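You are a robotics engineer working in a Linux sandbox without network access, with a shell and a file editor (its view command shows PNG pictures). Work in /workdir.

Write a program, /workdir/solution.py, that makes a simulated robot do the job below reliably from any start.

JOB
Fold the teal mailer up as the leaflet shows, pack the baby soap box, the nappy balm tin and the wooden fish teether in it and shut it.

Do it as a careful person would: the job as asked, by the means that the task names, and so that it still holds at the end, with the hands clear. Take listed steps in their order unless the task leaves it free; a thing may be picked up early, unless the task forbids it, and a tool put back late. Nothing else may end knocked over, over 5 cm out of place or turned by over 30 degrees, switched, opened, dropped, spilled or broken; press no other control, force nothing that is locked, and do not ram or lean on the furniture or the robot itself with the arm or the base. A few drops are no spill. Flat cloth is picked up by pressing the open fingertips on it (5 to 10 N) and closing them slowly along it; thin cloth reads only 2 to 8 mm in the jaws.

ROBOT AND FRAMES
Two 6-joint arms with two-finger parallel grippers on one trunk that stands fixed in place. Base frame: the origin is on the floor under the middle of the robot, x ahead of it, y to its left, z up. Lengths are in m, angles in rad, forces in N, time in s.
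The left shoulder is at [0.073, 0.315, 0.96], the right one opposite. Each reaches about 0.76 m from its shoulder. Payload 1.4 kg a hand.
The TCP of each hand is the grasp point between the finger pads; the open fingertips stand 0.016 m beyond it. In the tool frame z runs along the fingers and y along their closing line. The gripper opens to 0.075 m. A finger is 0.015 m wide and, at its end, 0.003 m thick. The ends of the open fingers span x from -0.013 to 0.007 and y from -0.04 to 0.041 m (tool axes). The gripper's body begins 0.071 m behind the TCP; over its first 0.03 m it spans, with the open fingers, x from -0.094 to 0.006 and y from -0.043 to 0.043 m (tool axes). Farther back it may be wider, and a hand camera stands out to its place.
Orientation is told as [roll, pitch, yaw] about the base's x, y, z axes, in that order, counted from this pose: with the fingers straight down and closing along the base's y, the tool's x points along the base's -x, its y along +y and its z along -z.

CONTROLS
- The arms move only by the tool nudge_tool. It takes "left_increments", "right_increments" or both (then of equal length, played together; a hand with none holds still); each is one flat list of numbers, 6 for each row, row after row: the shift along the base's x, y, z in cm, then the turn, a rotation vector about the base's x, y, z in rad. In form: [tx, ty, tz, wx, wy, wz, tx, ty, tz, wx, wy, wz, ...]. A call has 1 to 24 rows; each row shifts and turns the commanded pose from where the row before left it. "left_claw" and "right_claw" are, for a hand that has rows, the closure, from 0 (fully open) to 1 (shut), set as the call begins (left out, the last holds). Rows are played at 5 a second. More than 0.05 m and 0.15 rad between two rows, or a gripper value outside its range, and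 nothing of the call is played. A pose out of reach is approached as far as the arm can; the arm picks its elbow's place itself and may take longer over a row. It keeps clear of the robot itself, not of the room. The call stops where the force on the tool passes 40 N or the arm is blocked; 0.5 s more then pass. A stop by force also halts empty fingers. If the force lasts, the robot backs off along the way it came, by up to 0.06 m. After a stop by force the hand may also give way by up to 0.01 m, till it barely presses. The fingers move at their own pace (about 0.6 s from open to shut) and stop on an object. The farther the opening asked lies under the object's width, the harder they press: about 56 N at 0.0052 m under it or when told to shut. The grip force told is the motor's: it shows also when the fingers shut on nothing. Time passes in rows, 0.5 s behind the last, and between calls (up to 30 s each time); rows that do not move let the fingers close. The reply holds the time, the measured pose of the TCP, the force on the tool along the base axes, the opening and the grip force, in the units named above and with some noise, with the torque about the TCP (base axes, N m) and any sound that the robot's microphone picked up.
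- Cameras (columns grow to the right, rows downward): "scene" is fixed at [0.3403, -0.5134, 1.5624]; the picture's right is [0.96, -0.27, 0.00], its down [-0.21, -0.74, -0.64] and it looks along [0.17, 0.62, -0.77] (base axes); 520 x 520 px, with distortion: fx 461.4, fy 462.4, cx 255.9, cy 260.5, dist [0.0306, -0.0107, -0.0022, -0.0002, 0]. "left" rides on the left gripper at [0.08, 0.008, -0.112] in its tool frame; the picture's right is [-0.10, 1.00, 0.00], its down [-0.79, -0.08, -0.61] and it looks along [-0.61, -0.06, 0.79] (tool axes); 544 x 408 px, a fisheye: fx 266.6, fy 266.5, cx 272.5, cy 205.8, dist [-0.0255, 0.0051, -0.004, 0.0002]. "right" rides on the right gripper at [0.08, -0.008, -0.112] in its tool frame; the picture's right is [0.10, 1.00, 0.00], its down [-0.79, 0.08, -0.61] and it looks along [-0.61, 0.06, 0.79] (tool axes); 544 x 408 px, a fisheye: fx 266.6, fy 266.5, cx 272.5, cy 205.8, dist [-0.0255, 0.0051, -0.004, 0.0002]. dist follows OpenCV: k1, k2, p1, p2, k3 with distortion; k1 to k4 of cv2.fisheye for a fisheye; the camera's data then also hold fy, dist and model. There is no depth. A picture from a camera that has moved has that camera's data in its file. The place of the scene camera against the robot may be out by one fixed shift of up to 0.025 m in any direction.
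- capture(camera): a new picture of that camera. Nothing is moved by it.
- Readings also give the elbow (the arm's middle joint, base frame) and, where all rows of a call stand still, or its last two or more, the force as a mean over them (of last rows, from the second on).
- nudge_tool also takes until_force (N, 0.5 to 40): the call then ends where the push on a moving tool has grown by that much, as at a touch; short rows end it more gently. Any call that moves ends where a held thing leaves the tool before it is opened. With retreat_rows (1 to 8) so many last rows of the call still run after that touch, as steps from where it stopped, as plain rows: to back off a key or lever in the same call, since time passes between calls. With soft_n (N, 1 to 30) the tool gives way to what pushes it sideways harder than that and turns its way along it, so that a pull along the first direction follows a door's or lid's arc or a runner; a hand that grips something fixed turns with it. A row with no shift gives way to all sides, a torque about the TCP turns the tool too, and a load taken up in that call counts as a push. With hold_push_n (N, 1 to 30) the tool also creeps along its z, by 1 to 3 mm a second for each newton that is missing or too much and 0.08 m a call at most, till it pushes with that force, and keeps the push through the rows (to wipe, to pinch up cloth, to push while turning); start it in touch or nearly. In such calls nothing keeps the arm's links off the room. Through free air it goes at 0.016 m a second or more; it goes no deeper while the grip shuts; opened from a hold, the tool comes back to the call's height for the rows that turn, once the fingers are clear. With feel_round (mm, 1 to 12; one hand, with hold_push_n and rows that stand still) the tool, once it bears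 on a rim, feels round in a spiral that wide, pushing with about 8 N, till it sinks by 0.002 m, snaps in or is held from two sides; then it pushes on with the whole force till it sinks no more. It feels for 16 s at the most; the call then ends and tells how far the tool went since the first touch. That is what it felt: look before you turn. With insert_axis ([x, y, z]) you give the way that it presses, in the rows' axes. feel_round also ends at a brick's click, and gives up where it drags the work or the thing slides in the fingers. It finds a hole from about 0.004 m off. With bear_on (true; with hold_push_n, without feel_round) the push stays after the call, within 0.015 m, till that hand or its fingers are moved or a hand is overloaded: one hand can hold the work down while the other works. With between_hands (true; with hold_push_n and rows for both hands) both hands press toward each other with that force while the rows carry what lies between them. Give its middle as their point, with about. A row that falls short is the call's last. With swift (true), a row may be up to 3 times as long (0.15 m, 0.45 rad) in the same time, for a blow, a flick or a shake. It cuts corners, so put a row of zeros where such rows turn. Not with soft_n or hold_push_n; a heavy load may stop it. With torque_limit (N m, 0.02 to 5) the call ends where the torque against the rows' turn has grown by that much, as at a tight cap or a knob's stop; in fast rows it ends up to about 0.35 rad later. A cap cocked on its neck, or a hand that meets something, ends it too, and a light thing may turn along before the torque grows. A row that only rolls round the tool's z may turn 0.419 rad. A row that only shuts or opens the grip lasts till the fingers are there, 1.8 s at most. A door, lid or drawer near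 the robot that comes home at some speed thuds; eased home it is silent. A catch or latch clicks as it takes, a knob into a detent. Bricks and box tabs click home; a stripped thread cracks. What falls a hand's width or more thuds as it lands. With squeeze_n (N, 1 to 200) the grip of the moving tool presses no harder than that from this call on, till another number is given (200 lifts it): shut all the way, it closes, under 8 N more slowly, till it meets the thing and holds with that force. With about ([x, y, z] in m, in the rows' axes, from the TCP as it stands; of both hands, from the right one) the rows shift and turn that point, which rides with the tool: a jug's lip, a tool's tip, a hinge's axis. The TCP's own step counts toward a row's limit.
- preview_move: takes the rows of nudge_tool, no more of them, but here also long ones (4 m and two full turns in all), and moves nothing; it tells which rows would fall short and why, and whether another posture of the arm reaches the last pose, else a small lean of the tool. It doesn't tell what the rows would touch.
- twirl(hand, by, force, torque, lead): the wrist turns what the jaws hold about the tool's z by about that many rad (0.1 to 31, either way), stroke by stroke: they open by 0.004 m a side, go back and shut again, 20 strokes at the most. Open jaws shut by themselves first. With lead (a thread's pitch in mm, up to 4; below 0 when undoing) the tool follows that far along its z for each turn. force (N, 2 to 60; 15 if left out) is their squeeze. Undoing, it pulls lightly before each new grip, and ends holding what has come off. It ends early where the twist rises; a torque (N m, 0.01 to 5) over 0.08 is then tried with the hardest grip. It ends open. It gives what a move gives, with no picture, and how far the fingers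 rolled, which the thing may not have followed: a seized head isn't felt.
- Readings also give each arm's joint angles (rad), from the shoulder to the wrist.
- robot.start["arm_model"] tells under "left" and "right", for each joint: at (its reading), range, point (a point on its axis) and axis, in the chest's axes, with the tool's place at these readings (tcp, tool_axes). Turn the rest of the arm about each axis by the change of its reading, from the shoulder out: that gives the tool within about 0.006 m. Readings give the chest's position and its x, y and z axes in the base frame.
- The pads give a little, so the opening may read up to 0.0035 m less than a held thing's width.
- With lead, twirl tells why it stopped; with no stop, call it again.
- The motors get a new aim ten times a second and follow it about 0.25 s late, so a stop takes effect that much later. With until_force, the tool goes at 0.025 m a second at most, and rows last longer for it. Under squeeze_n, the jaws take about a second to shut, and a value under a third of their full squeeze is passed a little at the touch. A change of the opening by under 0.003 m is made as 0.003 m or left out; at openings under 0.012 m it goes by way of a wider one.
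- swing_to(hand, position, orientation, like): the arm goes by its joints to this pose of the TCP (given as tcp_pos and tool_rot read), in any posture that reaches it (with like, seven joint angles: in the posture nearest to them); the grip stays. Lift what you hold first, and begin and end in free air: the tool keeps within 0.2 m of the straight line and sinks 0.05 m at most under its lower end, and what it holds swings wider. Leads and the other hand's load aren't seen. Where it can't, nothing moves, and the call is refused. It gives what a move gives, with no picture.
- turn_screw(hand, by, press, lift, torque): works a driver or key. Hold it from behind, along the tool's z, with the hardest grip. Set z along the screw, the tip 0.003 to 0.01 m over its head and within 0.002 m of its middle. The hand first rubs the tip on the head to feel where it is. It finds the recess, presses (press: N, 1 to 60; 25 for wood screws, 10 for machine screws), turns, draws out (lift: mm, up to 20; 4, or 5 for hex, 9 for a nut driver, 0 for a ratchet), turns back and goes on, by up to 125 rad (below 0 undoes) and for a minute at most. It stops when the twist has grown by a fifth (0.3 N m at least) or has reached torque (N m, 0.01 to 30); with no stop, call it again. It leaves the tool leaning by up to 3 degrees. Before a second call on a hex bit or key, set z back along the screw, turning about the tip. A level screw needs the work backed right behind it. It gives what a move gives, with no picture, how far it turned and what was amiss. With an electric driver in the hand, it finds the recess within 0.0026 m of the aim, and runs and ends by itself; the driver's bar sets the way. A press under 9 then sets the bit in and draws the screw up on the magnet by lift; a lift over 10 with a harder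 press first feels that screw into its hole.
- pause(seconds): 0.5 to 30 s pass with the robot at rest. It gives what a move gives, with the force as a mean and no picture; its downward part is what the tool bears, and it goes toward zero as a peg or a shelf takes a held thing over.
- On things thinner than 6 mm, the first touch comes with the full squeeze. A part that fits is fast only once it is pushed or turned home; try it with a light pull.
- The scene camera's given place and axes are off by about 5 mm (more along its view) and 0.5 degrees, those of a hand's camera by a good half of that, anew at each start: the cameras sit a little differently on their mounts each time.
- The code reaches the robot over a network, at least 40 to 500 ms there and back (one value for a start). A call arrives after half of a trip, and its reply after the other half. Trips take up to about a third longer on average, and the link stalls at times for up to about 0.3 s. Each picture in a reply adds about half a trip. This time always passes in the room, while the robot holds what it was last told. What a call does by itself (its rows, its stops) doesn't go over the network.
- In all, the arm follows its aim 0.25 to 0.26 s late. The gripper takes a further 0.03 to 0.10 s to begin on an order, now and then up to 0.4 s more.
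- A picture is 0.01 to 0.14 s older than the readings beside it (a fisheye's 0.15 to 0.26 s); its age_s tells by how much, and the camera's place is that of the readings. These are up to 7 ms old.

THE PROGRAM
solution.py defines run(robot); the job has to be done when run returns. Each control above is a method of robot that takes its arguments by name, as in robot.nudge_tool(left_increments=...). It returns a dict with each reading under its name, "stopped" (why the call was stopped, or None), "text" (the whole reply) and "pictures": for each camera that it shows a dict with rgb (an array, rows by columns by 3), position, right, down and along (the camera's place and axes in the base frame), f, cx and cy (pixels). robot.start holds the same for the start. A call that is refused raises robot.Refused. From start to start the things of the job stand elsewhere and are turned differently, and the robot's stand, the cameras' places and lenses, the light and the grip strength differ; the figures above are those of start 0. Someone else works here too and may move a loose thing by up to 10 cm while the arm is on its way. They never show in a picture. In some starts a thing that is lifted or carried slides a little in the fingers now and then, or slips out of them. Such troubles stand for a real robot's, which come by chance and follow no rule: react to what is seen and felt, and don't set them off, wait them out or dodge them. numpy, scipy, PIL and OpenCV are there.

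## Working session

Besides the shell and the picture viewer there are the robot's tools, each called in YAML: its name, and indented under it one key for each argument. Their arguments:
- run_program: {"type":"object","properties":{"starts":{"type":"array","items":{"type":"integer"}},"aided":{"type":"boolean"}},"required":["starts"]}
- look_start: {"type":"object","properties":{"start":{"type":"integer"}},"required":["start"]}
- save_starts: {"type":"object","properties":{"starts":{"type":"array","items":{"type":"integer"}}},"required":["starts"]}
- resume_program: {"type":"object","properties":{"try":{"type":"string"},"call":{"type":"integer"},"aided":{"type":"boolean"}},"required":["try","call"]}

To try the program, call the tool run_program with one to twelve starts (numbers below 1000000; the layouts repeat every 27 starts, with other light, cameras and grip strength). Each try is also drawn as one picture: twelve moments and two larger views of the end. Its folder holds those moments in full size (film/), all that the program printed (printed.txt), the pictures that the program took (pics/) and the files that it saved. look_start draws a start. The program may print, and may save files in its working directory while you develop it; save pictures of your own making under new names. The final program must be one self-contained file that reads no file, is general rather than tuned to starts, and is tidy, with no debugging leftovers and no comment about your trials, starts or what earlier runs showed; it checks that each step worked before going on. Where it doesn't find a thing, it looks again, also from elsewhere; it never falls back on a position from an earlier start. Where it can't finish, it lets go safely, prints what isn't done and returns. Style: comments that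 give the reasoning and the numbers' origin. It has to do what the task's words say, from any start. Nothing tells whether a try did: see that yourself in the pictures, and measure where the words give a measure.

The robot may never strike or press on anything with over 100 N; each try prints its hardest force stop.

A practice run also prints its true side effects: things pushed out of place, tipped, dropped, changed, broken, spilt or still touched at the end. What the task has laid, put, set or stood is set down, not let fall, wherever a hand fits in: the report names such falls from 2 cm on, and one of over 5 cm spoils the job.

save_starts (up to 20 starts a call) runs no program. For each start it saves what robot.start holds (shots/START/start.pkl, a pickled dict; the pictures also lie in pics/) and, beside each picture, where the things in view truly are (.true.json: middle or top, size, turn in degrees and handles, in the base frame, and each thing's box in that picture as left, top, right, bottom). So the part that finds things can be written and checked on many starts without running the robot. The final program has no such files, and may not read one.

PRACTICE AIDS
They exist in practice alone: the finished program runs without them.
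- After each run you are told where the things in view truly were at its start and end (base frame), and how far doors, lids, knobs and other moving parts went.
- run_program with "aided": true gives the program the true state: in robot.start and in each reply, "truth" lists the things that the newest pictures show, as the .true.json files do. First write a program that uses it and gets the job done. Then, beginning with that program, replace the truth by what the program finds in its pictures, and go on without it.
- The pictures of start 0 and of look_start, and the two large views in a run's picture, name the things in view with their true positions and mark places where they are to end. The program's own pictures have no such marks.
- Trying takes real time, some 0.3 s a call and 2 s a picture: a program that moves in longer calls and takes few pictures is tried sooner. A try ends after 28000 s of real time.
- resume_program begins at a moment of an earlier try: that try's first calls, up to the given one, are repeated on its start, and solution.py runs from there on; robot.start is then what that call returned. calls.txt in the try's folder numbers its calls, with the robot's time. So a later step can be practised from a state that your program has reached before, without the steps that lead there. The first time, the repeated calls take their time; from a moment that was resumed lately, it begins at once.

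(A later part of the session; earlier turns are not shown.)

resume_program:
  try: "143_start94"
  call: 172

```text
start 94: the program ran to its end; ended at 275 s after 0 calls; force stops 1, the hardest at 40 N; side effects: gift mailer is still touched; gift mailer right dust is still touched; picture: runs/149_start94/film.png
truly, at the start (base frame, m): teal mailer middle [0.377, 0.026, 0.741], turned -56.0 degrees; baby soap box middle [0.519, 0.36, 0.749], turned 94.0 degrees; teal mailer inside top [0.38, 0.029, 0.743], turned -56.0 degrees; nappy balm tin middle [0.491, 0.491, 0.749], turned -19.0 degrees; wooden fish teether middle [0.653, -0.179, 0.749], turned -90.0 degrees; teal mailer right front ear middle [0.378, -0.122, 0.741], turned to -0.0 degrees (shut 90.0, open 0.0); teal mailer right inner wall middle [0.486, -0.137, 0.741], turned to 0.0 degrees (shut 90.0, open 0.0); teal mailer right wall top middle [0.469, -0.11, 0.741], turned to 0.0 degrees (shut 90.0, open 0.0); teal mailer right outer wall middle [0.451, -0.084, 0.741], turned to -0.0 degrees (shut 90.0, open 0.0)
truly, at the end (base frame, m): teal mailer middle [0.38, 0.007, 0.742], turned -87.0 degrees; baby soap box middle [0.519, 0.36, 0.749], turned 94.0 degrees; teal mailer inside top [0.384, 0.007, 0.743], turned -87.0 degrees; nappy balm tin middle [0.491, 0.491, 0.749], turned -19.0 degrees; wooden fish teether middle [0.586, -0.302, 0.749], turned -179.0 degrees; teal mailer right lid wing middle [0.55, -0.092, 0.757], turned to 48.2 degrees (shut 90.0, open 0.0); teal mailer front wall middle [0.298, 0.003, 0.742], turned to 0.4 degrees (shut 90.0, open 0.0); teal mailer right back ear middle [0.468, -0.113, 0.742], turned to 0.5 degrees (shut 90.0, open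 0.0); teal mailer left front ear middle [0.293, 0.126, 0.742], turned to 0.0 degrees (shut 90.0, open 0.0); teal mailer lid middle [0.545, 0.014, 0.742], turned to -0.1 degrees (shut 90.0, open 0.0); teal mailer left outer wall middle [0.374, 0.139, 0.742], turned to 0.1 degrees (shut 90.0, open 0.0); teal mailer back wall middle [0.463, 0.011, 0.742], turned to 0.0 degrees (shut 90.0, open 0.0); teal mailer tuck flap middle [0.622, 0.018, 0.742], turned to 0.1 degrees (shut 90.0, open 0.0); teal mailer right front ear middle [0.305, -0.121, 0.742], turned to 0.1 degrees (shut 90.0, open 0.0); teal mailer left wall top middle [0.372, 0.171, 0.742], turned to -0.0 degrees (shut 90.0, open 0.0); teal mailer right outer wall middle [0.386, -0.126, 0.742], turned to 0.4 degrees (shut 90.0, open 0.0)
truly, parts that move: teal mailer right front ear turns from 90 (shut) to 0 (open) degrees: -0 at the start, -0 to 0.1 on the way, 0.1 at the end; teal mailer right inner wall turns from 90 (shut) to 0 (open) degrees: 0 at the start, 0 to 0 on the way, 0 at the end; teal mailer right wall top turns from 90 (shut) to 0 (open) degrees: 0 at the start, 0 to 0.1 on the way, 0.1 at the end; teal mailer right outer wall turns from 90 (shut) to 0 (open) degrees: -0 at the start, -0 to 0.4 on the way, 0.4 at the end; teal mailer front wall turns from 90 (shut) to 0 (open) degrees: 0.1 at the start, 0.1 to 0.4 on the way, 0.4 at the end; teal mailer left front ear turns from 90 (shut) to 0 (open) degrees: 0 at the start, 0 to 0 on the way, 0 at the end; teal mailer left outer wall turns from 90 (shut) to 0 (open) degrees: 0 at the start, 0 to 0.1 on the way, 0.1 at the end; teal mailer back wall turns from 90 (shut) to 0 (open) degrees: -0 at the start, -0 to -0 on the way, 0 at the end
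stopped: stopped in row 1 (left hand): the force on the tool passed its limit at 40 N (the readings are from after the stop); the commanded pose is now the measured one
text: time_s: 274.7 | left_tcp_pos: [0.3322, 0.0186, 0.7584] | left_tool_rot: [0.815, -0.244, -1.653] | left_wrist_force: [0.2, -0.4, 1.7] | left_mean force: [-2.41, -0.42, 20.48] | left_wrist_torque: [-0.1, -0.06, 0.08] | left_opening: 0.0 | left_finger_force: 44.6 | right_tcp_pos: [0.5515, -0.1012, 0.7759] | right_tool_rot: [0.787, -0.211, -0.183] | right_wrist_force: [-1.5, 0.1, 1.2] | right_mean force: [-0.27, -0.88, 0.93] | right_wrist_torque: [0.0, -0.06, 0.01] | right_opening: 0.002 | right_finger_force: 57.7 | stops so far: 1, the hardest at 40 N | stopped in row 1 (left hand): the force on the tool passed its limit at 40 N (the readings are from after the stop); the commanded pose is now 
time_s 274.7
left_tcp_pos [0.3322, 0.0186, 0.7584]
left_wrist_force [0.2, -0.4, 1.7]
right_tcp_pos [0.5515, -0.1012, 0.7759]
right_wrist_force [-1.5, 0.1, 1.2]
right_opening 0.002
```

resume_program:
  try: "143_start94"
  call: 173

```text
start 94: the program ran to its end; ended at 276 s after 0 calls; force stops 1, the hardest at 40 N; side effects: gift mailer is still touched; gift mailer right dust is still touched; picture: runs/150_start94/film.png
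truly, at the start (base frame, m): teal mailer middle [0.377, 0.026, 0.741], turned -56.0 degrees; baby soap box middle [0.519, 0.36, 0.749], turned 94.0 degrees; teal mailer inside top [0.38, 0.029, 0.743], turned -56.0 degrees; nappy balm tin middle [0.491, 0.491, 0.749], turned -19.0 degrees; wooden fish teether middle [0.653, -0.179, 0.749], turned -90.0 degrees; teal mailer right front ear middle [0.378, -0.122, 0.741], turned to -0.0 degrees (shut 90.0, open 0.0); teal mailer right inner wall middle [0.486, -0.137, 0.741], turned to 0.0 degrees (shut 90.0, open 0.0); teal mailer right wall top middle [0.469, -0.11, 0.741], turned to 0.0 degrees (shut 90.0, open 0.0); teal mailer right outer wall middle [0.451, -0.084, 0.741], turned to -0.0 degrees (shut 90.0, open 0.0)
truly, at the end (base frame, m): teal mailer middle [0.38, 0.007, 0.742], turned -87.0 degrees; baby soap box middle [0.519, 0.36, 0.749], turned 94.0 degrees; teal mailer inside top [0.384, 0.007, 0.744], turned -87.0 degrees; nappy balm tin middle [0.491, 0.491, 0.749], turned -19.0 degrees; wooden fish teether middle [0.586, -0.302, 0.749], turned -179.0 degrees; teal mailer right lid wing middle [0.55, -0.092, 0.757], turned to 48.6 degrees (shut 90.0, open 0.0); teal mailer front wall middle [0.297, 0.003, 0.743], turned to 0.4 degrees (shut 90.0, open 0.0); teal mailer right back ear middle [0.468, -0.113, 0.742], turned to 0.5 degrees (shut 90.0, open 0.0); teal mailer left front ear middle [0.293, 0.126, 0.744], turned to 0.0 degrees (shut 90.0, open 0.0); teal mailer lid middle [0.544, 0.014, 0.742], turned to 0.0 degrees (shut 90.0, open 0.0); teal mailer left outer wall middle [0.374, 0.139, 0.744], turned to 0.1 degrees (shut 90.0, open 0.0); teal mailer back wall middle [0.463, 0.011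, 0.742], turned to 0.0 degrees (shut 90.0, open 0.0); teal mailer tuck flap middle [0.622, 0.018, 0.742], turned to 0.1 degrees (shut 90.0, open 0.0); teal mailer right front ear middle [0.304, -0.121, 0.742], turned to 0.2 degrees (shut 90.0, open 0.0); teal mailer left wall top middle [0.372, 0.171, 0.744], turned to -0.0 degrees (shut 90.0, open 0.0); teal mailer right outer wall middle [0.386, -0.126, 0.742], turned to 0.4 degrees (shut 90.0, open 0.0)
truly, parts that move: teal mailer right front ear turns from 90 (shut) to 0 (open) degrees: -0 at the start, -0 to 0.2 on the way, 0.2 at the end; teal mailer right inner wall turns from 90 (shut) to 0 (open) degrees: 0 at the start, 0 to 0 on the way, 0 at the end; teal mailer right wall top turns from 90 (shut) to 0 (open) degrees: 0 at the start, 0 to 0 on the way, 0 at the end; teal mailer right outer wall turns from 90 (shut) to 0 (open) degrees: -0 at the start, -0 to 0.4 on the way, 0.4 at the end; teal mailer right lid wing turns from 90 (shut) to 0 (open) degrees: 48.4 at the start, 48.4 to 48.6 on the way, 48.6 at the end; teal mailer front wall turns from 90 (shut) to 0 (open) degrees: 0.4 at the start, 0.4 to 0.4 on the way, 0.4 at the end; teal mailer right back ear turns from 90 (shut) to 0 (open) degrees: 0.5 at the start, 0.5 to 0.5 on the way, 0.5 at the end; teal mailer left front ear turns from 90 (shut) to 0 (open) degrees: 0 at the start, 0 to 0 on the way, 0 at the end
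stopped: None
text: time_s: 275.6 | left_tcp_pos: [0.3316, 0.0177, 0.7601] | left_tool_rot: [0.812, -0.246, -1.657] | left_wrist_force: [0.4, -0.6, -2.5] | left_wrist_torque: [-0.07, -0.06, 0.03] | left_opening: 0.0 | left_finger_force: 43.2 | right_tcp_pos: [0.5511, -0.1013, 0.7759] | right_tool_rot: [0.785, -0.209, -0.183] | right_wrist_force: [-0.4, 0.1, 0.8] | right_wrist_torque: [-0.06, -0.01, 0.1] | right_opening: 0.002 | right_finger_force: 58.1 | stops so far: 1, the hardest at 40 N
time_s 275.6
left_tcp_pos [0.3316, 0.0177, 0.7601]
left_wrist_force [0.4, -0.6, -2.5]
right_tcp_pos [0.5511, -0.1013, 0.7759]
right_wrist_force [-0.4, 0.1, 0.8]
right_opening 0.002
```

```bash
cd /workdir && cp v/solution_142.py solution.py
```

```text
(no output)
```

```bash
cd /workdir && cmp solution.py runs/143_start94/solution.py && cmp solution.py runs/142_start84/solution.py && echo "solution.py is the final build" && wc -l solution.py
```

```text
solution.py is the final build
2035 solution.py
```

run_program:
  starts: [104,105,106,107,108,109,110,123,124,125]

```text
start 104: the program ran to its end; ended at 1081 s after 649 calls; force stops 0; side effects: none; picture: runs/151_start104/film.png
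truly, at the start (base frame, m): teal mailer middle [0.353, -0.012, 0.741], turned -104.0 degrees; baby soap box middle [0.509, 0.278, 0.749], turned -64.0 degrees; teal mailer inside top [0.356, -0.013, 0.743], turned -104.0 degrees; nappy balm tin middle [0.368, 0.341, 0.749], turned 171.0 degrees; wooden fish teether middle [0.45, -0.349, 0.749], turned 112.0 degrees; teal mailer left wall top middle [0.393, 0.148, 0.741], turned to 0.0 degrees (shut 90.0, open 0.0); teal mailer left inner wall middle [0.401, 0.179, 0.741], turned to 0.0 degrees (shut 90.0, open 0.0); teal mailer left outer wall middle [0.385, 0.116, 0.741], turned to -0.0 degrees (shut 90.0, open 0.0); teal mailer right outer wall middle [0.32, -0.141, 0.741], turned to -0.0 degrees (shut 90.0, open 0.0); teal mailer left front ear middle [0.304, 0.128, 0.741], turned to -0.0 degrees (shut 90.0, open 0.0); teal mailer right front ear middle [0.243, -0.112, 0.741], turned to -0.0 degrees (shut 90.0, open 0.0); teal mailer right wall top middle [0.312, -0.172, 0.741], turned to 0.0 degrees (shut 90.0, open 0.0); teal mailer right back ear middle [0.402, -0.152, 0.741], turned to 0.0 degrees (shut 90.0, open 0.0); teal mailer front wall middle [0.272, 0.008, 0.741], turned to -0.0 degrees (shut 90.0, open 0.0); teal mailer right inner wall middle [0.305, -0.203, 0.741], turned to 0.0 degrees (shut 90.0, open 0.0); teal mailer left back ear middle [0.462, 0.088, 0.741], turned to 0.0 degrees (shut 90.0, open 0.0)
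truly, at the end (base frame, m): teal mailer middle [0.413, -0.009, 0.741], turned -89.0 degrees; baby soap box middle [0.418, 0.048, 0.752], turned -4.0 degrees; teal mailer inside top [0.417, -0.009, 0.743], turned -89.0 degrees; nappy balm tin middle [0.417, -0.066, 0.752], turned 178.0 degrees; wooden fish teether middle [0.417, -0.007, 0.752], turned -179.0 degrees; teal mailer right wall top middle [0.415, -0.109, 0.799], turned to 92.6 degrees (shut 90.0, open 0.0); teal mailer left wall top middle [0.412, 0.092, 0.799], turned to 92.4 degrees (shut 90.0, open 0.0); teal mailer right outer wall middle [0.415, -0.112, 0.771], turned to 89.5 degrees (shut 90.0, open 0.0); teal mailer right inner wall middle [0.415, -0.105, 0.771], turned to 86.7 degrees (shut 90.0, open 0.0); teal mailer right lid wing middle [0.415, -0.101, 0.776], turned to 89.1 degrees (shut 90.0, open 0.0); teal mailer left outer wall middle [0.411, 0.095, 0.771], turned to 89.5 degrees (shut 90.0, open 0.0); teal mailer left inner wall middle [0.412, 0.088, 0.771], turned to 86.9 degrees (shut 90.0, open 0.0); teal mailer left lid wing middle [0.412, 0.084, 0.776], turned to 88.9 degrees (shut 90.0, open 0.0); teal mailer lid middle [0.413, -0.009, 0.797], turned to 91.2 degrees (shut 90.0, open 0.0); teal mailer front wall middle [0.359, -0.01, 0.77], turned to 89.1 degrees (shut 90.0, open 0.0); teal mailer tuck flap middle [0.362, -0.009, 0.769], turned to 88.4 degrees (shut 90.0, open 0.0)
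truly, parts that move: teal mailer left wall top turns from 90 (shut) to 0 (open) degrees: 0 at the start, 0 to 99.9 on the way, 92.4 at the end; teal mailer left inner wall turns from 90 (shut) to 0 (open) degrees: 0 at the start, 0 to 110.9 on the way, 86.9 at the end; teal mailer left outer wall turns from 90 (shut) to 0 (open) degrees: -0 at the start, -0 to 90.4 on the way, 89.5 at the end; teal mailer right outer wall turns from 90 (shut) to 0 (open) degrees: -0 at the start, -0 to 90.4 on the way, 89.5 at the end; teal mailer left front ear turns from 90 (shut) to 0 (open) degrees: -0 at the start, -0 to 162.3 on the way, 89.5 at the end; teal mailer right front ear turns from 90 (shut) to 0 (open) degrees: -0 at the start, -0 to 164.5 on the way, 89.5 at the end; teal mailer right wall top turns from 90 (shut) to 0 (open) degrees: 0 at the start, 0 to 100.3 on the way, 92.6 at the end; teal mailer right back ear turns from 90 (shut) to 0 (open) degrees: 0 at the start, -78.9 to 172 on the way, 89.5 at the end
park: a move was stopped (stopped in row 5 (left hand): the held thing left the tool; the commanded pose is now the measured one); trying again
raise_back: the lid wing slipped out of the fingers; trying again
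The mailer is folded, packed and shut.

start 105: the program ran to its end; ended at 881 s after 584 calls; force stops 0; side effects: none; picture: runs/151_start105/film.png
truly, at the start (base frame, m): teal mailer middle [0.383, 0.232, 0.741], turned -87.0 degrees; baby soap box middle [0.449, 0.535, 0.749], turned 95.0 degrees; teal mailer inside top [0.387, 0.233, 0.743], turned -87.0 degrees; nappy balm tin middle [0.561, 0.445, 0.749], turned 124.0 degrees; wooden fish teether middle [0.454, -0.118, 0.749], turned -102.0 degrees; teal mailer right front ear middle [0.308, 0.105, 0.741], turned to -0.0 degrees (shut 90.0, open 0.0); teal mailer right inner wall middle [0.393, 0.036, 0.741], turned to 0.0 degrees (shut 90.0, open 0.0); teal mailer right wall top middle [0.392, 0.068, 0.741], turned to 0.0 degrees (shut 90.0, open 0.0); teal mailer right outer wall middle [0.39, 0.1, 0.741], turned to 0.0 degrees (shut 90.0, open 0.0); teal mailer left front ear middle [0.296, 0.352, 0.741], turned to -0.0 degrees (shut 90.0, open 0.0); teal mailer left inner wall middle [0.374, 0.429, 0.741], turned to 0.0 degrees (shut 90.0, open 0.0); teal mailer left wall top middle [0.375, 0.397, 0.741], turned to 0.0 degrees (shut 90.0, open 0.0); teal mailer left outer wall middle [0.377, 0.365, 0.741], turned to -0.0 degrees (shut 90.0, open 0.0); teal mailer front wall middle [0.301, 0.228, 0.741], turned to -0.0 degrees (shut 90.0, open 0.0); teal mailer right back ear middle [0.471, 0.113, 0.741], turned to 0.0 degrees (shut 90.0, open 0.0); teal mailer left back ear middle [0.459, 0.36, 0.741], turned to 0.0 degrees (shut 90.0, open 0.0)
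truly, at the end (base frame, m): teal mailer middle [0.399, 0.002, 0.741], turned -89.0 degrees; baby soap box middle [0.4, 0.061, 0.752], turned -2.0 degrees; teal mailer inside top [0.403, 0.002, 0.743], turned -89.0 degrees; nappy balm tin middle [0.4, -0.055, 0.752], turned 127.0 degrees; wooden fish teether middle [0.403, 0.003, 0.752], turned -179.0 degrees; teal mailer right wall top middle [0.4, -0.098, 0.799], turned to 93.0 degrees (shut 90.0, open 0.0); teal mailer left wall top middle [0.397, 0.102, 0.799], turned to 93.0 degrees (shut 90.0, open 0.0); teal mailer right outer wall middle [0.4, -0.102, 0.771], turned to 89.5 degrees (shut 90.0, open 0.0); teal mailer left outer wall middle [0.397, 0.105, 0.771], turned to 89.5 degrees (shut 90.0, open 0.0); teal mailer right lid wing middle [0.4, -0.09, 0.776], turned to 88.9 degrees (shut 90.0, open 0.0); teal mailer right inner wall middle [0.4, -0.094, 0.771], turned to 86.3 degrees (shut 90.0, open 0.0); teal mailer left lid wing middle [0.398, 0.094, 0.776], turned to 88.9 degrees (shut 90.0, open 0.0); teal mailer left inner wall middle [0.397, 0.098, 0.771], turned to 86.3 degrees (shut 90.0, open 0.0); teal mailer lid middle [0.399, 0.002, 0.797], turned to 91.0 degrees (shut 90.0, open 0.0); teal mailer front wall middle [0.344, 0.001, 0.77], turned to 89.1 degrees (shut 90.0, open 0.0); teal mailer tuck flap middle [0.347, 0.001, 0.77], turned to 88.6 degrees (shut 90.0, open 0.0)
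truly, parts that move: teal mailer right front ear turns from 90 (shut) to 0 (open) degrees: -0 at the start, -0 to 172 on the way, 89.5 at the end; teal mailer right inner wall turns from 90 (shut) to 0 (open) degrees: 0 at the start, 0 to 110.9 on the way, 86.3 at the end; teal mailer right wall top turns from 90 (shut) to 0 (open) degrees: 0 at the start, 0 to 100.2 on the way, 93 at the end; teal mailer right outer wall turns from 90 (shut) to 0 (open) degrees: 0 at the start, 0 to 90.4 on the way, 89.5 at the end; teal mailer left front ear turns from 90 (shut) to 0 (open) degrees: -0 at the start, -0 to 162.2 on the way, 89.5 at the end; teal mailer left inner wall turns from 90 (shut) to 0 (open) degrees: 0 at the start, 0 to 110.4 on the way, 86.3 at the end; teal mailer left wall top turns from 90 (shut) to 0 (open) degrees: 0 at the start, 0 to 96.2 on the way, 93 at the end; teal mailer left outer wall turns from 90 (shut) to 0 (open) degrees: -0 at the start, -0 to 90.4 on the way, 89.5 at the end
The mailer is folded, packed and shut.

start 106: the program ran to its end; ended at 879 s after 553 calls; force stops 0; side effects: none; picture: runs/151_start106/film.png
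truly, at the start (base frame, m): teal mailer middle [0.37, 0.097, 0.741], turned -116.0 degrees; baby soap box middle [0.564, 0.336, 0.749], turned 116.0 degrees; teal mailer inside top [0.374, 0.095, 0.743], turned -116.0 degrees; nappy balm tin middle [0.528, 0.475, 0.749], turned -140.0 degrees; wooden fish teether middle [0.436, -0.263, 0.749], turned 143.0 degrees; teal mailer right wall top middle [0.297, -0.051, 0.741], turned to 0.0 degrees (shut 90.0, open 0.0); teal mailer right outer wall middle [0.312, -0.022, 0.741], turned to 0.0 degrees (shut 90.0, open 0.0); teal mailer right inner wall middle [0.283, -0.079, 0.741], turned to 0.0 degrees (shut 90.0, open 0.0); teal mailer left front ear middle [0.351, 0.244, 0.741], turned to -0.0 degrees (shut 90.0, open 0.0); teal mailer right front ear middle [0.242, 0.022, 0.741], turned to -0.0 degrees (shut 90.0, open 0.0); teal mailer right back ear middle [0.389, -0.05, 0.741], turned to 0.0 degrees (shut 90.0, open 0.0); teal mailer front wall middle [0.296, 0.134, 0.741], turned to -0.0 degrees (shut 90.0, open 0.0); teal mailer left outer wall middle [0.428, 0.216, 0.741], turned to -0.0 degrees (shut 90.0, open 0.0); teal mailer left wall top middle [0.443, 0.245, 0.741], turned to 0.0 degrees (shut 90.0, open 0.0); teal mailer left inner wall middle [0.457, 0.274, 0.741], turned to 0.0 degrees (shut 90.0, open 0.0); teal mailer back wall middle [0.445, 0.061, 0.741], turned to -0.0 degrees (shut 90.0, open 0.0)
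truly, at the end (base frame, m): teal mailer middle [0.411, -0.002, 0.741], turned -88.0 degrees; baby soap box middle [0.411, 0.054, 0.752], turned 178.0 degrees; teal mailer inside top [0.415, -0.002, 0.743], turned -88.0 degrees; nappy balm tin middle [0.414, -0.06, 0.752], turned -139.0 degrees; wooden fish teether middle [0.41, -0.002, 0.752], turned -177.0 degrees; teal mailer right wall top middle [0.415, -0.102, 0.799], turned to 93.3 degrees (shut 90.0, open 0.0); teal mailer left wall top middle [0.408, 0.098, 0.799], turned to 93.2 degrees (shut 90.0, open 0.0); teal mailer right outer wall middle [0.415, -0.106, 0.771], turned to 89.5 degrees (shut 90.0, open 0.0); teal mailer right inner wall middle [0.414, -0.099, 0.771], turned to 86.0 degrees (shut 90.0, open 0.0); teal mailer right lid wing middle [0.415, -0.094, 0.776], turned to 90.7 degrees (shut 90.0, open 0.0); teal mailer left outer wall middle [0.408, 0.101, 0.771], turned to 89.5 degrees (shut 90.0, open 0.0); teal mailer left inner wall middle [0.408, 0.094, 0.771], turned to 86.1 degrees (shut 90.0, open 0.0); teal mailer left lid wing middle [0.409, 0.09, 0.776], turned to 88.9 degrees (shut 90.0, open 0.0); teal mailer lid middle [0.412, -0.002, 0.797], turned to 91.1 degrees (shut 90.0, open 0.0); teal mailer front wall middle [0.357, -0.004, 0.77], turned to 89.1 degrees (shut 90.0, open 0.0); teal mailer tuck flap middle [0.36, -0.004, 0.769], turned to 88.4 degrees (shut 90.0, open 0.0)
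truly, parts that move: teal mailer right wall top turns from 90 (shut) to 0 (open) degrees: 0 at the start, 0 to 100.1 on the way, 93.3 at the end; teal mailer right outer wall turns from 90 (shut) to 0 (open) degrees: 0 at the start, 0 to 90.5 on the way, 89.5 at the end; teal mailer right inner wall turns from 90 (shut) to 0 (open) degrees: 0 at the start, 0 to 104.3 on the way, 86 at the end; teal mailer left front ear turns from 90 (shut) to 0 (open) degrees: -0 at the start, -0 to 162.2 on the way, 89.5 at the end; teal mailer right front ear turns from 90 (shut) to 0 (open) degrees: -0 at the start, -0 to 172 on the way, 89.5 at the end; teal mailer right back ear turns from 90 (shut) to 0 (open) degrees: 0 at the start, -78.9 to 169.9 on the way, 89.5 at the end; teal mailer front wall turns from 90 (shut) to 0 (open) degrees: -0 at the start, -0 to 116.8 on the way, 89.1 at the end; teal mailer left outer wall turns from 90 (shut) to 0 (open) degrees: -0 at the start, -0 to 90.5 on the way, 89.5 at the end
The mailer is folded, packed and shut.

start 107: the program ran to its end; ended at 927 s after 627 calls; force stops 0; side effects: none; picture: runs/151_start107/film.png
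truly, at the start (base frame, m): teal mailer middle [0.521, -0.086, 0.741], turned 139.0 degrees; baby soap box middle [0.484, 0.229, 0.749], turned -114.0 degrees; teal mailer inside top [0.519, -0.089, 0.743], turned 139.0 degrees; nappy balm tin middle [0.578, 0.209, 0.749], turned -11.0 degrees; wooden fish teether middle [0.479, -0.567, 0.749], turned -28.0 degrees; teal mailer right lid wing middle [0.327, -0.136, 0.741], turned to 0.0 degrees (shut 90.0, open 0.0); teal mailer tuck flap middle [0.362, -0.269, 0.741], turned to -0.0 degrees (shut 90.0, open 0.0); teal mailer right back ear middle [0.374, -0.066, 0.741], turned to 0.0 degrees (shut 90.0, open 0.0); teal mailer lid middle [0.413, -0.21, 0.741], turned to -0.0 degrees (shut 90.0, open 0.0); teal mailer back wall middle [0.466, -0.149, 0.741], turned to -0.0 degrees (shut 90.0, open 0.0); teal mailer right outer wall middle [0.421, 0.001, 0.741], turned to -0.0 degrees (shut 90.0, open 0.0); teal mailer right wall top middle [0.397, 0.022, 0.741], turned to 0.0 degrees (shut 90.0, open 0.0); teal mailer right inner wall middle [0.373, 0.043, 0.741], turned to 0.0 degrees (shut 90.0, open 0.0); teal mailer left lid wing middle [0.498, -0.285, 0.741], turned to 0.0 degrees (shut 90.0, open 0.0); teal mailer left back ear middle [0.561, -0.229, 0.741], turned to 0.0 degrees (shut 90.0, open 0.0); teal mailer right front ear middle [0.482, 0.057, 0.741], turned to -0.0 degrees (shut 90.0, open 0.0)
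truly, at the end (base frame, m): teal mailer middle [0.402, -0.004, 0.741], turned -90.0 degrees; baby soap box middle [0.405, 0.053, 0.752], turned 176.0 degrees; teal mailer inside top [0.406, -0.004, 0.743], turned -90.0 degrees; nappy balm tin middle [0.405, -0.062, 0.752], turned -7.0 degrees; wooden fish teether middle [0.404, -0.003, 0.752], turned 1.0 degrees; teal mailer right wall top middle [0.402, -0.104, 0.799], turned to 93.5 degrees (shut 90.0, open 0.0); teal mailer left wall top middle [0.403, 0.096, 0.799], turned to 92.2 degrees (shut 90.0, open 0.0); teal mailer right outer wall middle [0.402, -0.108, 0.771], turned to 89.5 degrees (shut 90.0, open 0.0); teal mailer right lid wing middle [0.402, -0.097, 0.776], turned to 88.9 degrees (shut 90.0, open 0.0); teal mailer right inner wall middle [0.402, -0.101, 0.771], turned to 85.8 degrees (shut 90.0, open 0.0); teal mailer left outer wall middle [0.403, 0.099, 0.771], turned to 89.5 degrees (shut 90.0, open 0.0); teal mailer left inner wall middle [0.403, 0.092, 0.771], turned to 87.0 degrees (shut 90.0, open 0.0); teal mailer lid middle [0.403, -0.004, 0.797], turned to 91.2 degrees (shut 90.0, open 0.0); teal mailer front wall middle [0.348, -0.004, 0.77], turned to 89.1 degrees (shut 90.0, open 0.0); teal mailer tuck flap middle [0.351, -0.004, 0.769], turned to 88.4 degrees (shut 90.0, open 0.0); teal mailer back wall middle [0.456, -0.004, 0.771], turned to 91.3 degrees (shut 90.0, open 0.0)
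truly, parts that move: teal mailer right lid wing turns from 90 (shut) to 0 (open) degrees: 0 at the start, -14.3 to 172 on the way, 88.9 at the end; teal mailer tuck flap turns from 90 (shut) to 0 (open) degrees: -0 at the start, -0 to 140.4 on the way, 88.4 at the end; teal mailer right back ear turns from 90 (shut) to 0 (open) degrees: 0 at the start, -78.9 to 165.5 on the way, 89.5 at the end; teal mailer lid turns from 90 (shut) to 0 (open) degrees: -0 at the start, -55.8 to 91.2 on the way, 91.2 at the end; teal mailer back wall turns from 90 (shut) to 0 (open) degrees: -0 at the start, -0 to 161.5 on the way, 91.3 at the end; teal mailer right outer wall turns from 90 (shut) to 0 (open) degrees: -0 at the start, -0 to 90.4 on the way, 89.5 at the end; teal mailer right wall top turns from 90 (shut) to 0 (open) degrees: 0 at the start, 0 to 100 on the way, 93.5 at the end; teal mailer right inner wall turns from 90 (shut) to 0 (open) degrees: 0 at the start, 0 to 100.2 on the way, 85.8 at the end
The mailer is folded, packed and shut.

start 108: the program ran to its end; ended at 944 s after 569 calls; force stops 0; side effects: none; picture: runs/151_start108/film.png
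truly, at the start (base frame, m): teal mailer middle [0.458, 0.062, 0.741], turned -74.0 degrees; baby soap box middle [0.396, 0.491, 0.749], turned 87.0 degrees; teal mailer inside top [0.462, 0.063, 0.743], turned -74.0 degrees; nappy balm tin middle [0.54, 0.346, 0.749], turned -96.0 degrees; wooden fish teether middle [0.424, -0.245, 0.749], turned 64.0 degrees; teal mailer front wall middle [0.379, 0.038, 0.741], turned to 0.0 degrees (shut 90.0, open 0.0); teal mailer right front ear middle [0.415, -0.08, 0.741], turned to -0.0 degrees (shut 90.0, open 0.0); teal mailer left front ear middle [0.345, 0.157, 0.741], turned to -0.0 degrees (shut 90.0, open 0.0); teal mailer right outer wall middle [0.496, -0.065, 0.741], turned to -0.0 degrees (shut 90.0, open 0.0); teal mailer right wall top middle [0.505, -0.096, 0.741], turned to 0.0 degrees (shut 90.0, open 0.0); teal mailer left outer wall middle [0.421, 0.189, 0.741], turned to -0.0 degrees (shut 90.0, open 0.0); teal mailer right inner wall middle [0.514, -0.127, 0.741], turned to 0.0 degrees (shut 90.0, open 0.0); teal mailer left wall top middle [0.412, 0.22, 0.741], turned to 0.0 degrees (shut 90.0, open 0.0); teal mailer back wall middle [0.538, 0.085, 0.741], turned to -0.0 degrees (shut 90.0, open 0.0); teal mailer right back ear middle [0.571, -0.034, 0.741], turned to 0.0 degrees (shut 90.0, open 0.0); teal mailer left inner wall middle [0.403, 0.25, 0.741], turned to 0.0 degrees (shut 90.0, open 0.0)
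truly, at the end (base frame, m): teal mailer middle [0.402, -0.007, 0.741], turned -89.0 degrees; baby soap box middle [0.405, 0.053, 0.752], turned 1.0 degrees; teal mailer inside top [0.406, -0.007, 0.743], turned -89.0 degrees; nappy balm tin middle [0.409, -0.063, 0.752], turned -96.0 degrees; wooden fish teether middle [0.407, -0.006, 0.752], turned 2.0 degrees; teal mailer right wall top middle [0.404, -0.107, 0.799], turned to 91.0 degrees (shut 90.0, open 0.0); teal mailer left wall top middle [0.4, 0.094, 0.799], turned to 93.3 degrees (shut 90.0, open 0.0); teal mailer right outer wall middle [0.404, -0.11, 0.771], turned to 89.5 degrees (shut 90.0, open 0.0); teal mailer right lid wing middle [0.404, -0.099, 0.776], turned to 89.1 degrees (shut 90.0, open 0.0); teal mailer right inner wall middle [0.404, -0.103, 0.771], turned to 88.3 degrees (shut 90.0, open 0.0); teal mailer left outer wall middle [0.4, 0.097, 0.771], turned to 89.5 degrees (shut 90.0, open 0.0); teal mailer left lid wing middle [0.4, 0.086, 0.776], turned to 89.0 degrees (shut 90.0, open 0.0); teal mailer left inner wall middle [0.4, 0.09, 0.771], turned to 86.0 degrees (shut 90.0, open 0.0); teal mailer lid middle [0.402, -0.007, 0.798], turned to 90.8 degrees (shut 90.0, open 0.0); teal mailer front wall middle [0.347, -0.008, 0.77], turned to 89.1 degrees (shut 90.0, open 0.0); teal mailer tuck flap middle [0.35, -0.008, 0.77], turned to 88.7 degrees (shut 90.0, open 0.0)
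truly, parts that move: teal mailer front wall turns from 90 (shut) to 0 (open) degrees: 0 at the start, 0 to 116 on the way, 89.1 at the end; teal mailer right front ear turns from 90 (shut) to 0 (open) degrees: -0 at the start, -0 to 172 on the way, 89.5 at the end; teal mailer left front ear turns from 90 (shut) to 0 (open) degrees: -0 at the start, -0 to 159.6 on the way, 89.5 at the end; teal mailer right outer wall turns from 90 (shut) to 0 (open) degrees: -0 at the start, -0 to 90.4 on the way, 89.5 at the end; teal mailer right wall top turns from 90 (shut) to 0 (open) degrees: 0 at the start, 0 to 100.2 on the way, 91 at the end; teal mailer left outer wall turns from 90 (shut) to 0 (open) degrees: -0 at the start, -0 to 90.4 on the way, 89.5 at the end; teal mailer right inner wall turns from 90 (shut) to 0 (open) degrees: 0 at the start, 0 to 110.7 on the way, 88.3 at the end; teal mailer left wall top turns from 90 (shut) to 0 (open) degrees: 0 at the start, 0 to 98.3 on the way, 93.3 at the end
The mailer is folded, packed and shut.

start 109: the program ran to its end; ended at 907 s after 596 calls; force stops 0; side effects: none; picture: runs/151_start109/film.png
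truly, at the start (base frame, m): teal mailer middle [0.41, -0.003, 0.741], turned -109.0 degrees; baby soap box middle [0.739, 0.185, 0.749], turned -154.0 degrees; teal mailer inside top [0.414, -0.004, 0.743], turned -109.0 degrees; nappy balm tin middle [0.506, 0.282, 0.749], turned 142.0 degrees; wooden fish teether middle [0.5, -0.291, 0.749], turned -83.0 degrees; teal mailer left front ear middle [0.374, 0.141, 0.741], turned to -0.0 degrees (shut 90.0, open 0.0); teal mailer left wall top middle [0.464, 0.153, 0.741], turned to 0.0 degrees (shut 90.0, open 0.0); teal mailer left inner wall middle [0.475, 0.183, 0.741], turned to 0.0 degrees (shut 90.0, open 0.0); teal mailer left outer wall middle [0.454, 0.122, 0.741], turned to -0.0 degrees (shut 90.0, open 0.0); teal mailer right front ear middle [0.292, -0.092, 0.741], turned to -0.0 degrees (shut 90.0, open 0.0); teal mailer right wall top middle [0.356, -0.158, 0.741], turned to 0.0 degrees (shut 90.0, open 0.0); teal mailer right outer wall middle [0.366, -0.128, 0.741], turned to -0.0 degrees (shut 90.0, open 0.0); teal mailer right inner wall middle [0.345, -0.188, 0.741], turned to 0.0 degrees (shut 90.0, open 0.0); teal mailer front wall middle [0.332, 0.025, 0.741], turned to -0.0 degrees (shut 90.0, open 0.0); teal mailer right back ear middle [0.446, -0.146, 0.741], turned to 0.0 degrees (shut 90.0, open 0.0); teal mailer left back ear middle [0.528, 0.087, 0.741], turned to 0.0 degrees (shut 90.0, open 0.0)
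truly, at the end (base frame, m): teal mailer middle [0.411, -0.005, 0.741], turned -89.0 degrees; baby soap box middle [0.412, 0.055, 0.752], turned 179.0 degrees; teal mailer inside top [0.415, -0.005, 0.743], turned -89.0 degrees; nappy balm tin middle [0.415, -0.064, 0.752], turned 144.0 degrees; wooden fish teether middle [0.414, -0.004, 0.752], turned 2.0 degrees; teal mailer right wall top middle [0.413, -0.106, 0.799], turned to 93.0 degrees (shut 90.0, open 0.0); teal mailer left wall top middle [0.41, 0.095, 0.799], turned to 93.2 degrees (shut 90.0, open 0.0); teal mailer right outer wall middle [0.413, -0.109, 0.771], turned to 89.5 degrees (shut 90.0, open 0.0); teal mailer left outer wall middle [0.41, 0.098, 0.771], turned to 89.5 degrees (shut 90.0, open 0.0); teal mailer right lid wing middle [0.414, -0.098, 0.776], turned to 88.9 degrees (shut 90.0, open 0.0); teal mailer right inner wall middle [0.413, -0.102, 0.771], turned to 86.3 degrees (shut 90.0, open 0.0); teal mailer left lid wing middle [0.411, 0.087, 0.776], turned to 88.9 degrees (shut 90.0, open 0.0); teal mailer left inner wall middle [0.41, 0.091, 0.771], turned to 86.1 degrees (shut 90.0, open 0.0); teal mailer lid middle [0.412, -0.005, 0.797], turned to 91.2 degrees (shut 90.0, open 0.0); teal mailer front wall middle [0.357, -0.006, 0.77], turned to 89.1 degrees (shut 90.0, open 0.0); teal mailer tuck flap middle [0.36, -0.006, 0.769], turned to 88.4 degrees (shut 90.0, open 0.0)
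truly, parts that move: teal mailer left front ear turns from 90 (shut) to 0 (open) degrees: -0 at the start, -0 to 162.5 on the way, 89.5 at the end; teal mailer left wall top turns from 90 (shut) to 0 (open) degrees: 0 at the start, 0 to 97.5 on the way, 93.2 at the end; teal mailer left inner wall turns from 90 (shut) to 0 (open) degrees: 0 at the start, 0 to 111 on the way, 86.1 at the end; teal mailer left outer wall turns from 90 (shut) to 0 (open) degrees: -0 at the start, -0 to 90.4 on the way, 89.5 at the end; teal mailer right front ear turns from 90 (shut) to 0 (open) degrees: -0 at the start, -0 to 172 on the way, 89.5 at the end; teal mailer right wall top turns from 90 (shut) to 0 (open) degrees: 0 at the start, 0 to 100.1 on the way, 93 at the end; teal mailer right outer wall turns from 90 (shut) to 0 (open) degrees: -0 at the start, -0 to 90.4 on the way, 89.5 at the end; teal mailer right inner wall turns from 90 (shut) to 0 (open) degrees: 0 at the start, 0 to 99.8 on the way, 86.3 at the end
The mailer is folded, packed and shut.

start 110: the program ran to its end; ended at 871 s after 563 calls; force stops 0; side effects: none; picture: runs/151_start110/film.png
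truly, at the start (base frame, m): teal mailer middle [0.475, -0.01, 0.741], turned -78.0 degrees; baby soap box middle [0.482, 0.403, 0.749], turned 49.0 degrees; teal mailer inside top [0.479, -0.009, 0.743], turned -78.0 degrees; nappy balm tin middle [0.683, 0.265, 0.749], turned 96.0 degrees; wooden fish teether middle [0.641, -0.411, 0.749], turned 165.0 degrees; teal mailer left inner wall middle [0.433, 0.182, 0.741], turned to 0.0 degrees (shut 90.0, open 0.0); teal mailer left front ear middle [0.369, 0.093, 0.741], turned to -0.0 degrees (shut 90.0, open 0.0); teal mailer left wall top middle [0.44, 0.151, 0.741], turned to 0.0 degrees (shut 90.0, open 0.0); teal mailer left outer wall middle [0.447, 0.12, 0.741], turned to -0.0 degrees (shut 90.0, open 0.0); teal mailer front wall middle [0.395, -0.028, 0.741], turned to -0.0 degrees (shut 90.0, open 0.0); teal mailer right front ear middle [0.422, -0.148, 0.741], turned to -0.0 degrees (shut 90.0, open 0.0); teal mailer left back ear middle [0.528, 0.128, 0.741], turned to 0.0 degrees (shut 90.0, open 0.0); teal mailer right outer wall middle [0.504, -0.139, 0.741], turned to -0.0 degrees (shut 90.0, open 0.0); teal mailer right wall top middle [0.511, -0.171, 0.741], turned to 0.0 degrees (shut 90.0, open 0.0); teal mailer right inner wall middle [0.518, -0.202, 0.741], turned to 0.0 degrees (shut 90.0, open 0.0); teal mailer left lid wing middle [0.612, 0.136, 0.741], turned to 0.0 degrees (shut 90.0, open 0.0)
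truly, at the end (base frame, m): teal mailer middle [0.413, -0.008, 0.741], turned -88.0 degrees; baby soap box middle [0.416, 0.048, 0.752], turned -3.0 degrees; teal mailer inside top [0.417, -0.008, 0.743], turned -88.0 degrees; nappy balm tin middle [0.42, -0.066, 0.752], turned 98.0 degrees; wooden fish teether middle [0.418, -0.007, 0.752], turned -178.0 degrees; teal mailer right wall top middle [0.417, -0.108, 0.799], turned to 93.1 degrees (shut 90.0, open 0.0); teal mailer left wall top middle [0.409, 0.092, 0.799], turned to 92.8 degrees (shut 90.0, open 0.0); teal mailer right outer wall middle [0.417, -0.111, 0.771], turned to 89.5 degrees (shut 90.0, open 0.0); teal mailer right lid wing middle [0.417, -0.1, 0.776], turned to 88.9 degrees (shut 90.0, open 0.0); teal mailer right inner wall middle [0.417, -0.104, 0.771], turned to 86.2 degrees (shut 90.0, open 0.0); teal mailer left outer wall middle [0.409, 0.095, 0.771], turned to 89.5 degrees (shut 90.0, open 0.0); teal mailer left inner wall middle [0.409, 0.088, 0.771], turned to 86.5 degrees (shut 90.0, open 0.0); teal mailer lid middle [0.413, -0.008, 0.797], turned to 90.9 degrees (shut 90.0, open 0.0); teal mailer front wall middle [0.358, -0.01, 0.77], turned to 89.1 degrees (shut 90.0, open 0.0); teal mailer tuck flap middle [0.361, -0.01, 0.77], turned to 88.7 degrees (shut 90.0, open 0.0); teal mailer back wall middle [0.466, -0.006, 0.771], turned to 91.3 degrees (shut 90.0, open 0.0)
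truly, parts that move: teal mailer left inner wall turns from 90 (shut) to 0 (open) degrees: 0 at the start, 0 to 110.3 on the way, 86.5 at the end; teal mailer left front ear turns from 90 (shut) to 0 (open) degrees: -0 at the start, -0 to 161.1 on the way, 89.5 at the end; teal mailer left wall top turns from 90 (shut) to 0 (open) degrees: 0 at the start, 0 to 97.6 on the way, 92.8 at the end; teal mailer left outer wall turns from 90 (shut) to 0 (open) degrees: -0 at the start, -0.1 to 90.5 on the way, 89.5 at the end; teal mailer front wall turns from 90 (shut) to 0 (open) degrees: -0 at the start, -0 to 116.6 on the way, 89.1 at the end; teal mailer right front ear turns from 90 (shut) to 0 (open) degrees: -0 at the start, -0 to 172 on the way, 89.5 at the end; teal mailer left back ear turns from 90 (shut) to 0 (open) degrees: 0 at the start, -39.7 to 161.8 on the way, 89.5 at the end; teal mailer right outer wall turns from 90 (shut) to 0 (open) degrees: -0 at the start, -0 to 90.4 on the way, 89.5 at the end
The mailer is folded, packed and shut.

start 123: the program ran to its end; ended at 1042 s after 653 calls; force stops 0; side effects: none; picture: runs/151_start123/film.png
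truly, at the start (base frame, m): teal mailer middle [0.398, 0.097, 0.741], turned -104.0 degrees; baby soap box middle [0.689, 0.458, 0.749], turned 110.0 degrees; teal mailer inside top [0.402, 0.096, 0.743], turned -104.0 degrees; nappy balm tin middle [0.53, 0.39, 0.749], turned -118.0 degrees; wooden fish teether middle [0.469, -0.147, 0.749], turned 128.0 degrees; teal mailer left front ear middle [0.348, 0.236, 0.741], turned to -0.0 degrees (shut 90.0, open 0.0); teal mailer right front ear middle [0.29, -0.004, 0.741], turned to -0.0 degrees (shut 90.0, open 0.0); teal mailer right wall top middle [0.359, -0.064, 0.741], turned to 0.0 degrees (shut 90.0, open 0.0); teal mailer right outer wall middle [0.367, -0.032, 0.741], turned to 0.0 degrees (shut 90.0, open 0.0); teal mailer right inner wall middle [0.352, -0.095, 0.741], turned to 0.0 degrees (shut 90.0, open 0.0); teal mailer left wall top middle [0.437, 0.257, 0.741], turned to 0.0 degrees (shut 90.0, open 0.0); teal mailer left inner wall middle [0.444, 0.288, 0.741], turned to 0.0 degrees (shut 90.0, open 0.0); teal mailer left outer wall middle [0.429, 0.225, 0.741], turned to -0.0 degrees (shut 90.0, open 0.0); teal mailer front wall middle [0.317, 0.116, 0.741], turned to -0.0 degrees (shut 90.0, open 0.0); teal mailer right back ear middle [0.448, -0.043, 0.741], turned to 0.0 degrees (shut 90.0, open 0.0); teal mailer left back ear middle [0.506, 0.198, 0.741], turned to 0.0 degrees (shut 90.0, open 0.0)
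truly, at the end (base frame, m): teal mailer middle [0.395, -0.003, 0.741], turned -89.0 degrees; baby soap box middle [0.407, 0.052, 0.752], turned 177.0 degrees; teal mailer inside top [0.399, -0.003, 0.743], turned -89.0 degrees; nappy balm tin middle [0.398, -0.061, 0.752], turned -118.0 degrees; wooden fish teether middle [0.399, -0.002, 0.752], turned -178.0 degrees; teal mailer right wall top middle [0.397, -0.104, 0.799], turned to 93.1 degrees (shut 90.0, open 0.0); teal mailer left wall top middle [0.394, 0.097, 0.799], turned to 92.5 degrees (shut 90.0, open 0.0); teal mailer right outer wall middle [0.397, -0.107, 0.771], turned to 89.5 degrees (shut 90.0, open 0.0); teal mailer right lid wing middle [0.397, -0.096, 0.776], turned to 89.2 degrees (shut 90.0, open 0.0); teal mailer right inner wall middle [0.397, -0.1, 0.771], turned to 86.2 degrees (shut 90.0, open 0.0); teal mailer left outer wall middle [0.394, 0.1, 0.771], turned to 89.5 degrees (shut 90.0, open 0.0); teal mailer left lid wing middle [0.394, 0.089, 0.776], turned to 88.9 degrees (shut 90.0, open 0.0); teal mailer left inner wall middle [0.394, 0.093, 0.771], turned to 86.8 degrees (shut 90.0, open 0.0); teal mailer lid middle [0.396, -0.003, 0.797], turned to 91.1 degrees (shut 90.0, open 0.0); teal mailer front wall middle [0.341, -0.004, 0.77], turned to 89.1 degrees (shut 90.0, open 0.0); teal mailer tuck flap middle [0.344, -0.004, 0.769], turned to 88.5 degrees (shut 90.0, open 0.0)
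truly, parts that move: teal mailer left front ear turns from 90 (shut) to 0 (open) degrees: -0 at the start, -0 to 163.7 on the way, 89.5 at the end; teal mailer right front ear turns from 90 (shut) to 0 (open) degrees: -0 at the start, -0 to 172 on the way, 89.5 at the end; teal mailer right wall top turns from 90 (shut) to 0 (open) degrees: 0 at the start, 0 to 99.9 on the way, 93.1 at the end; teal mailer right outer wall turns from 90 (shut) to 0 (open) degrees: 0 at the start, 0 to 90.5 on the way, 89.5 at the end; teal mailer right inner wall turns from 90 (shut) to 0 (open) degrees: 0 at the start, 0 to 110.8 on the way, 86.2 at the end; teal mailer left wall top turns from 90 (shut) to 0 (open) degrees: 0 at the start, 0 to 97.5 on the way, 92.5 at the end; teal mailer left inner wall turns from 90 (shut) to 0 (open) degrees: 0 at the start, 0 to 110.8 on the way, 86.8 at the end; teal mailer left outer wall turns from 90 (shut) to 0 (open) degrees: -0 at the start, -0 to 90.5 on the way, 89.5 at the end
lift_wing: the lid wing has not come up; trying again
The mailer is folded, packed and shut.

start 124: the program ran to its end; ended at 896 s after 566 calls; force stops 0; side effects: none; picture: runs/151_start124/film.png
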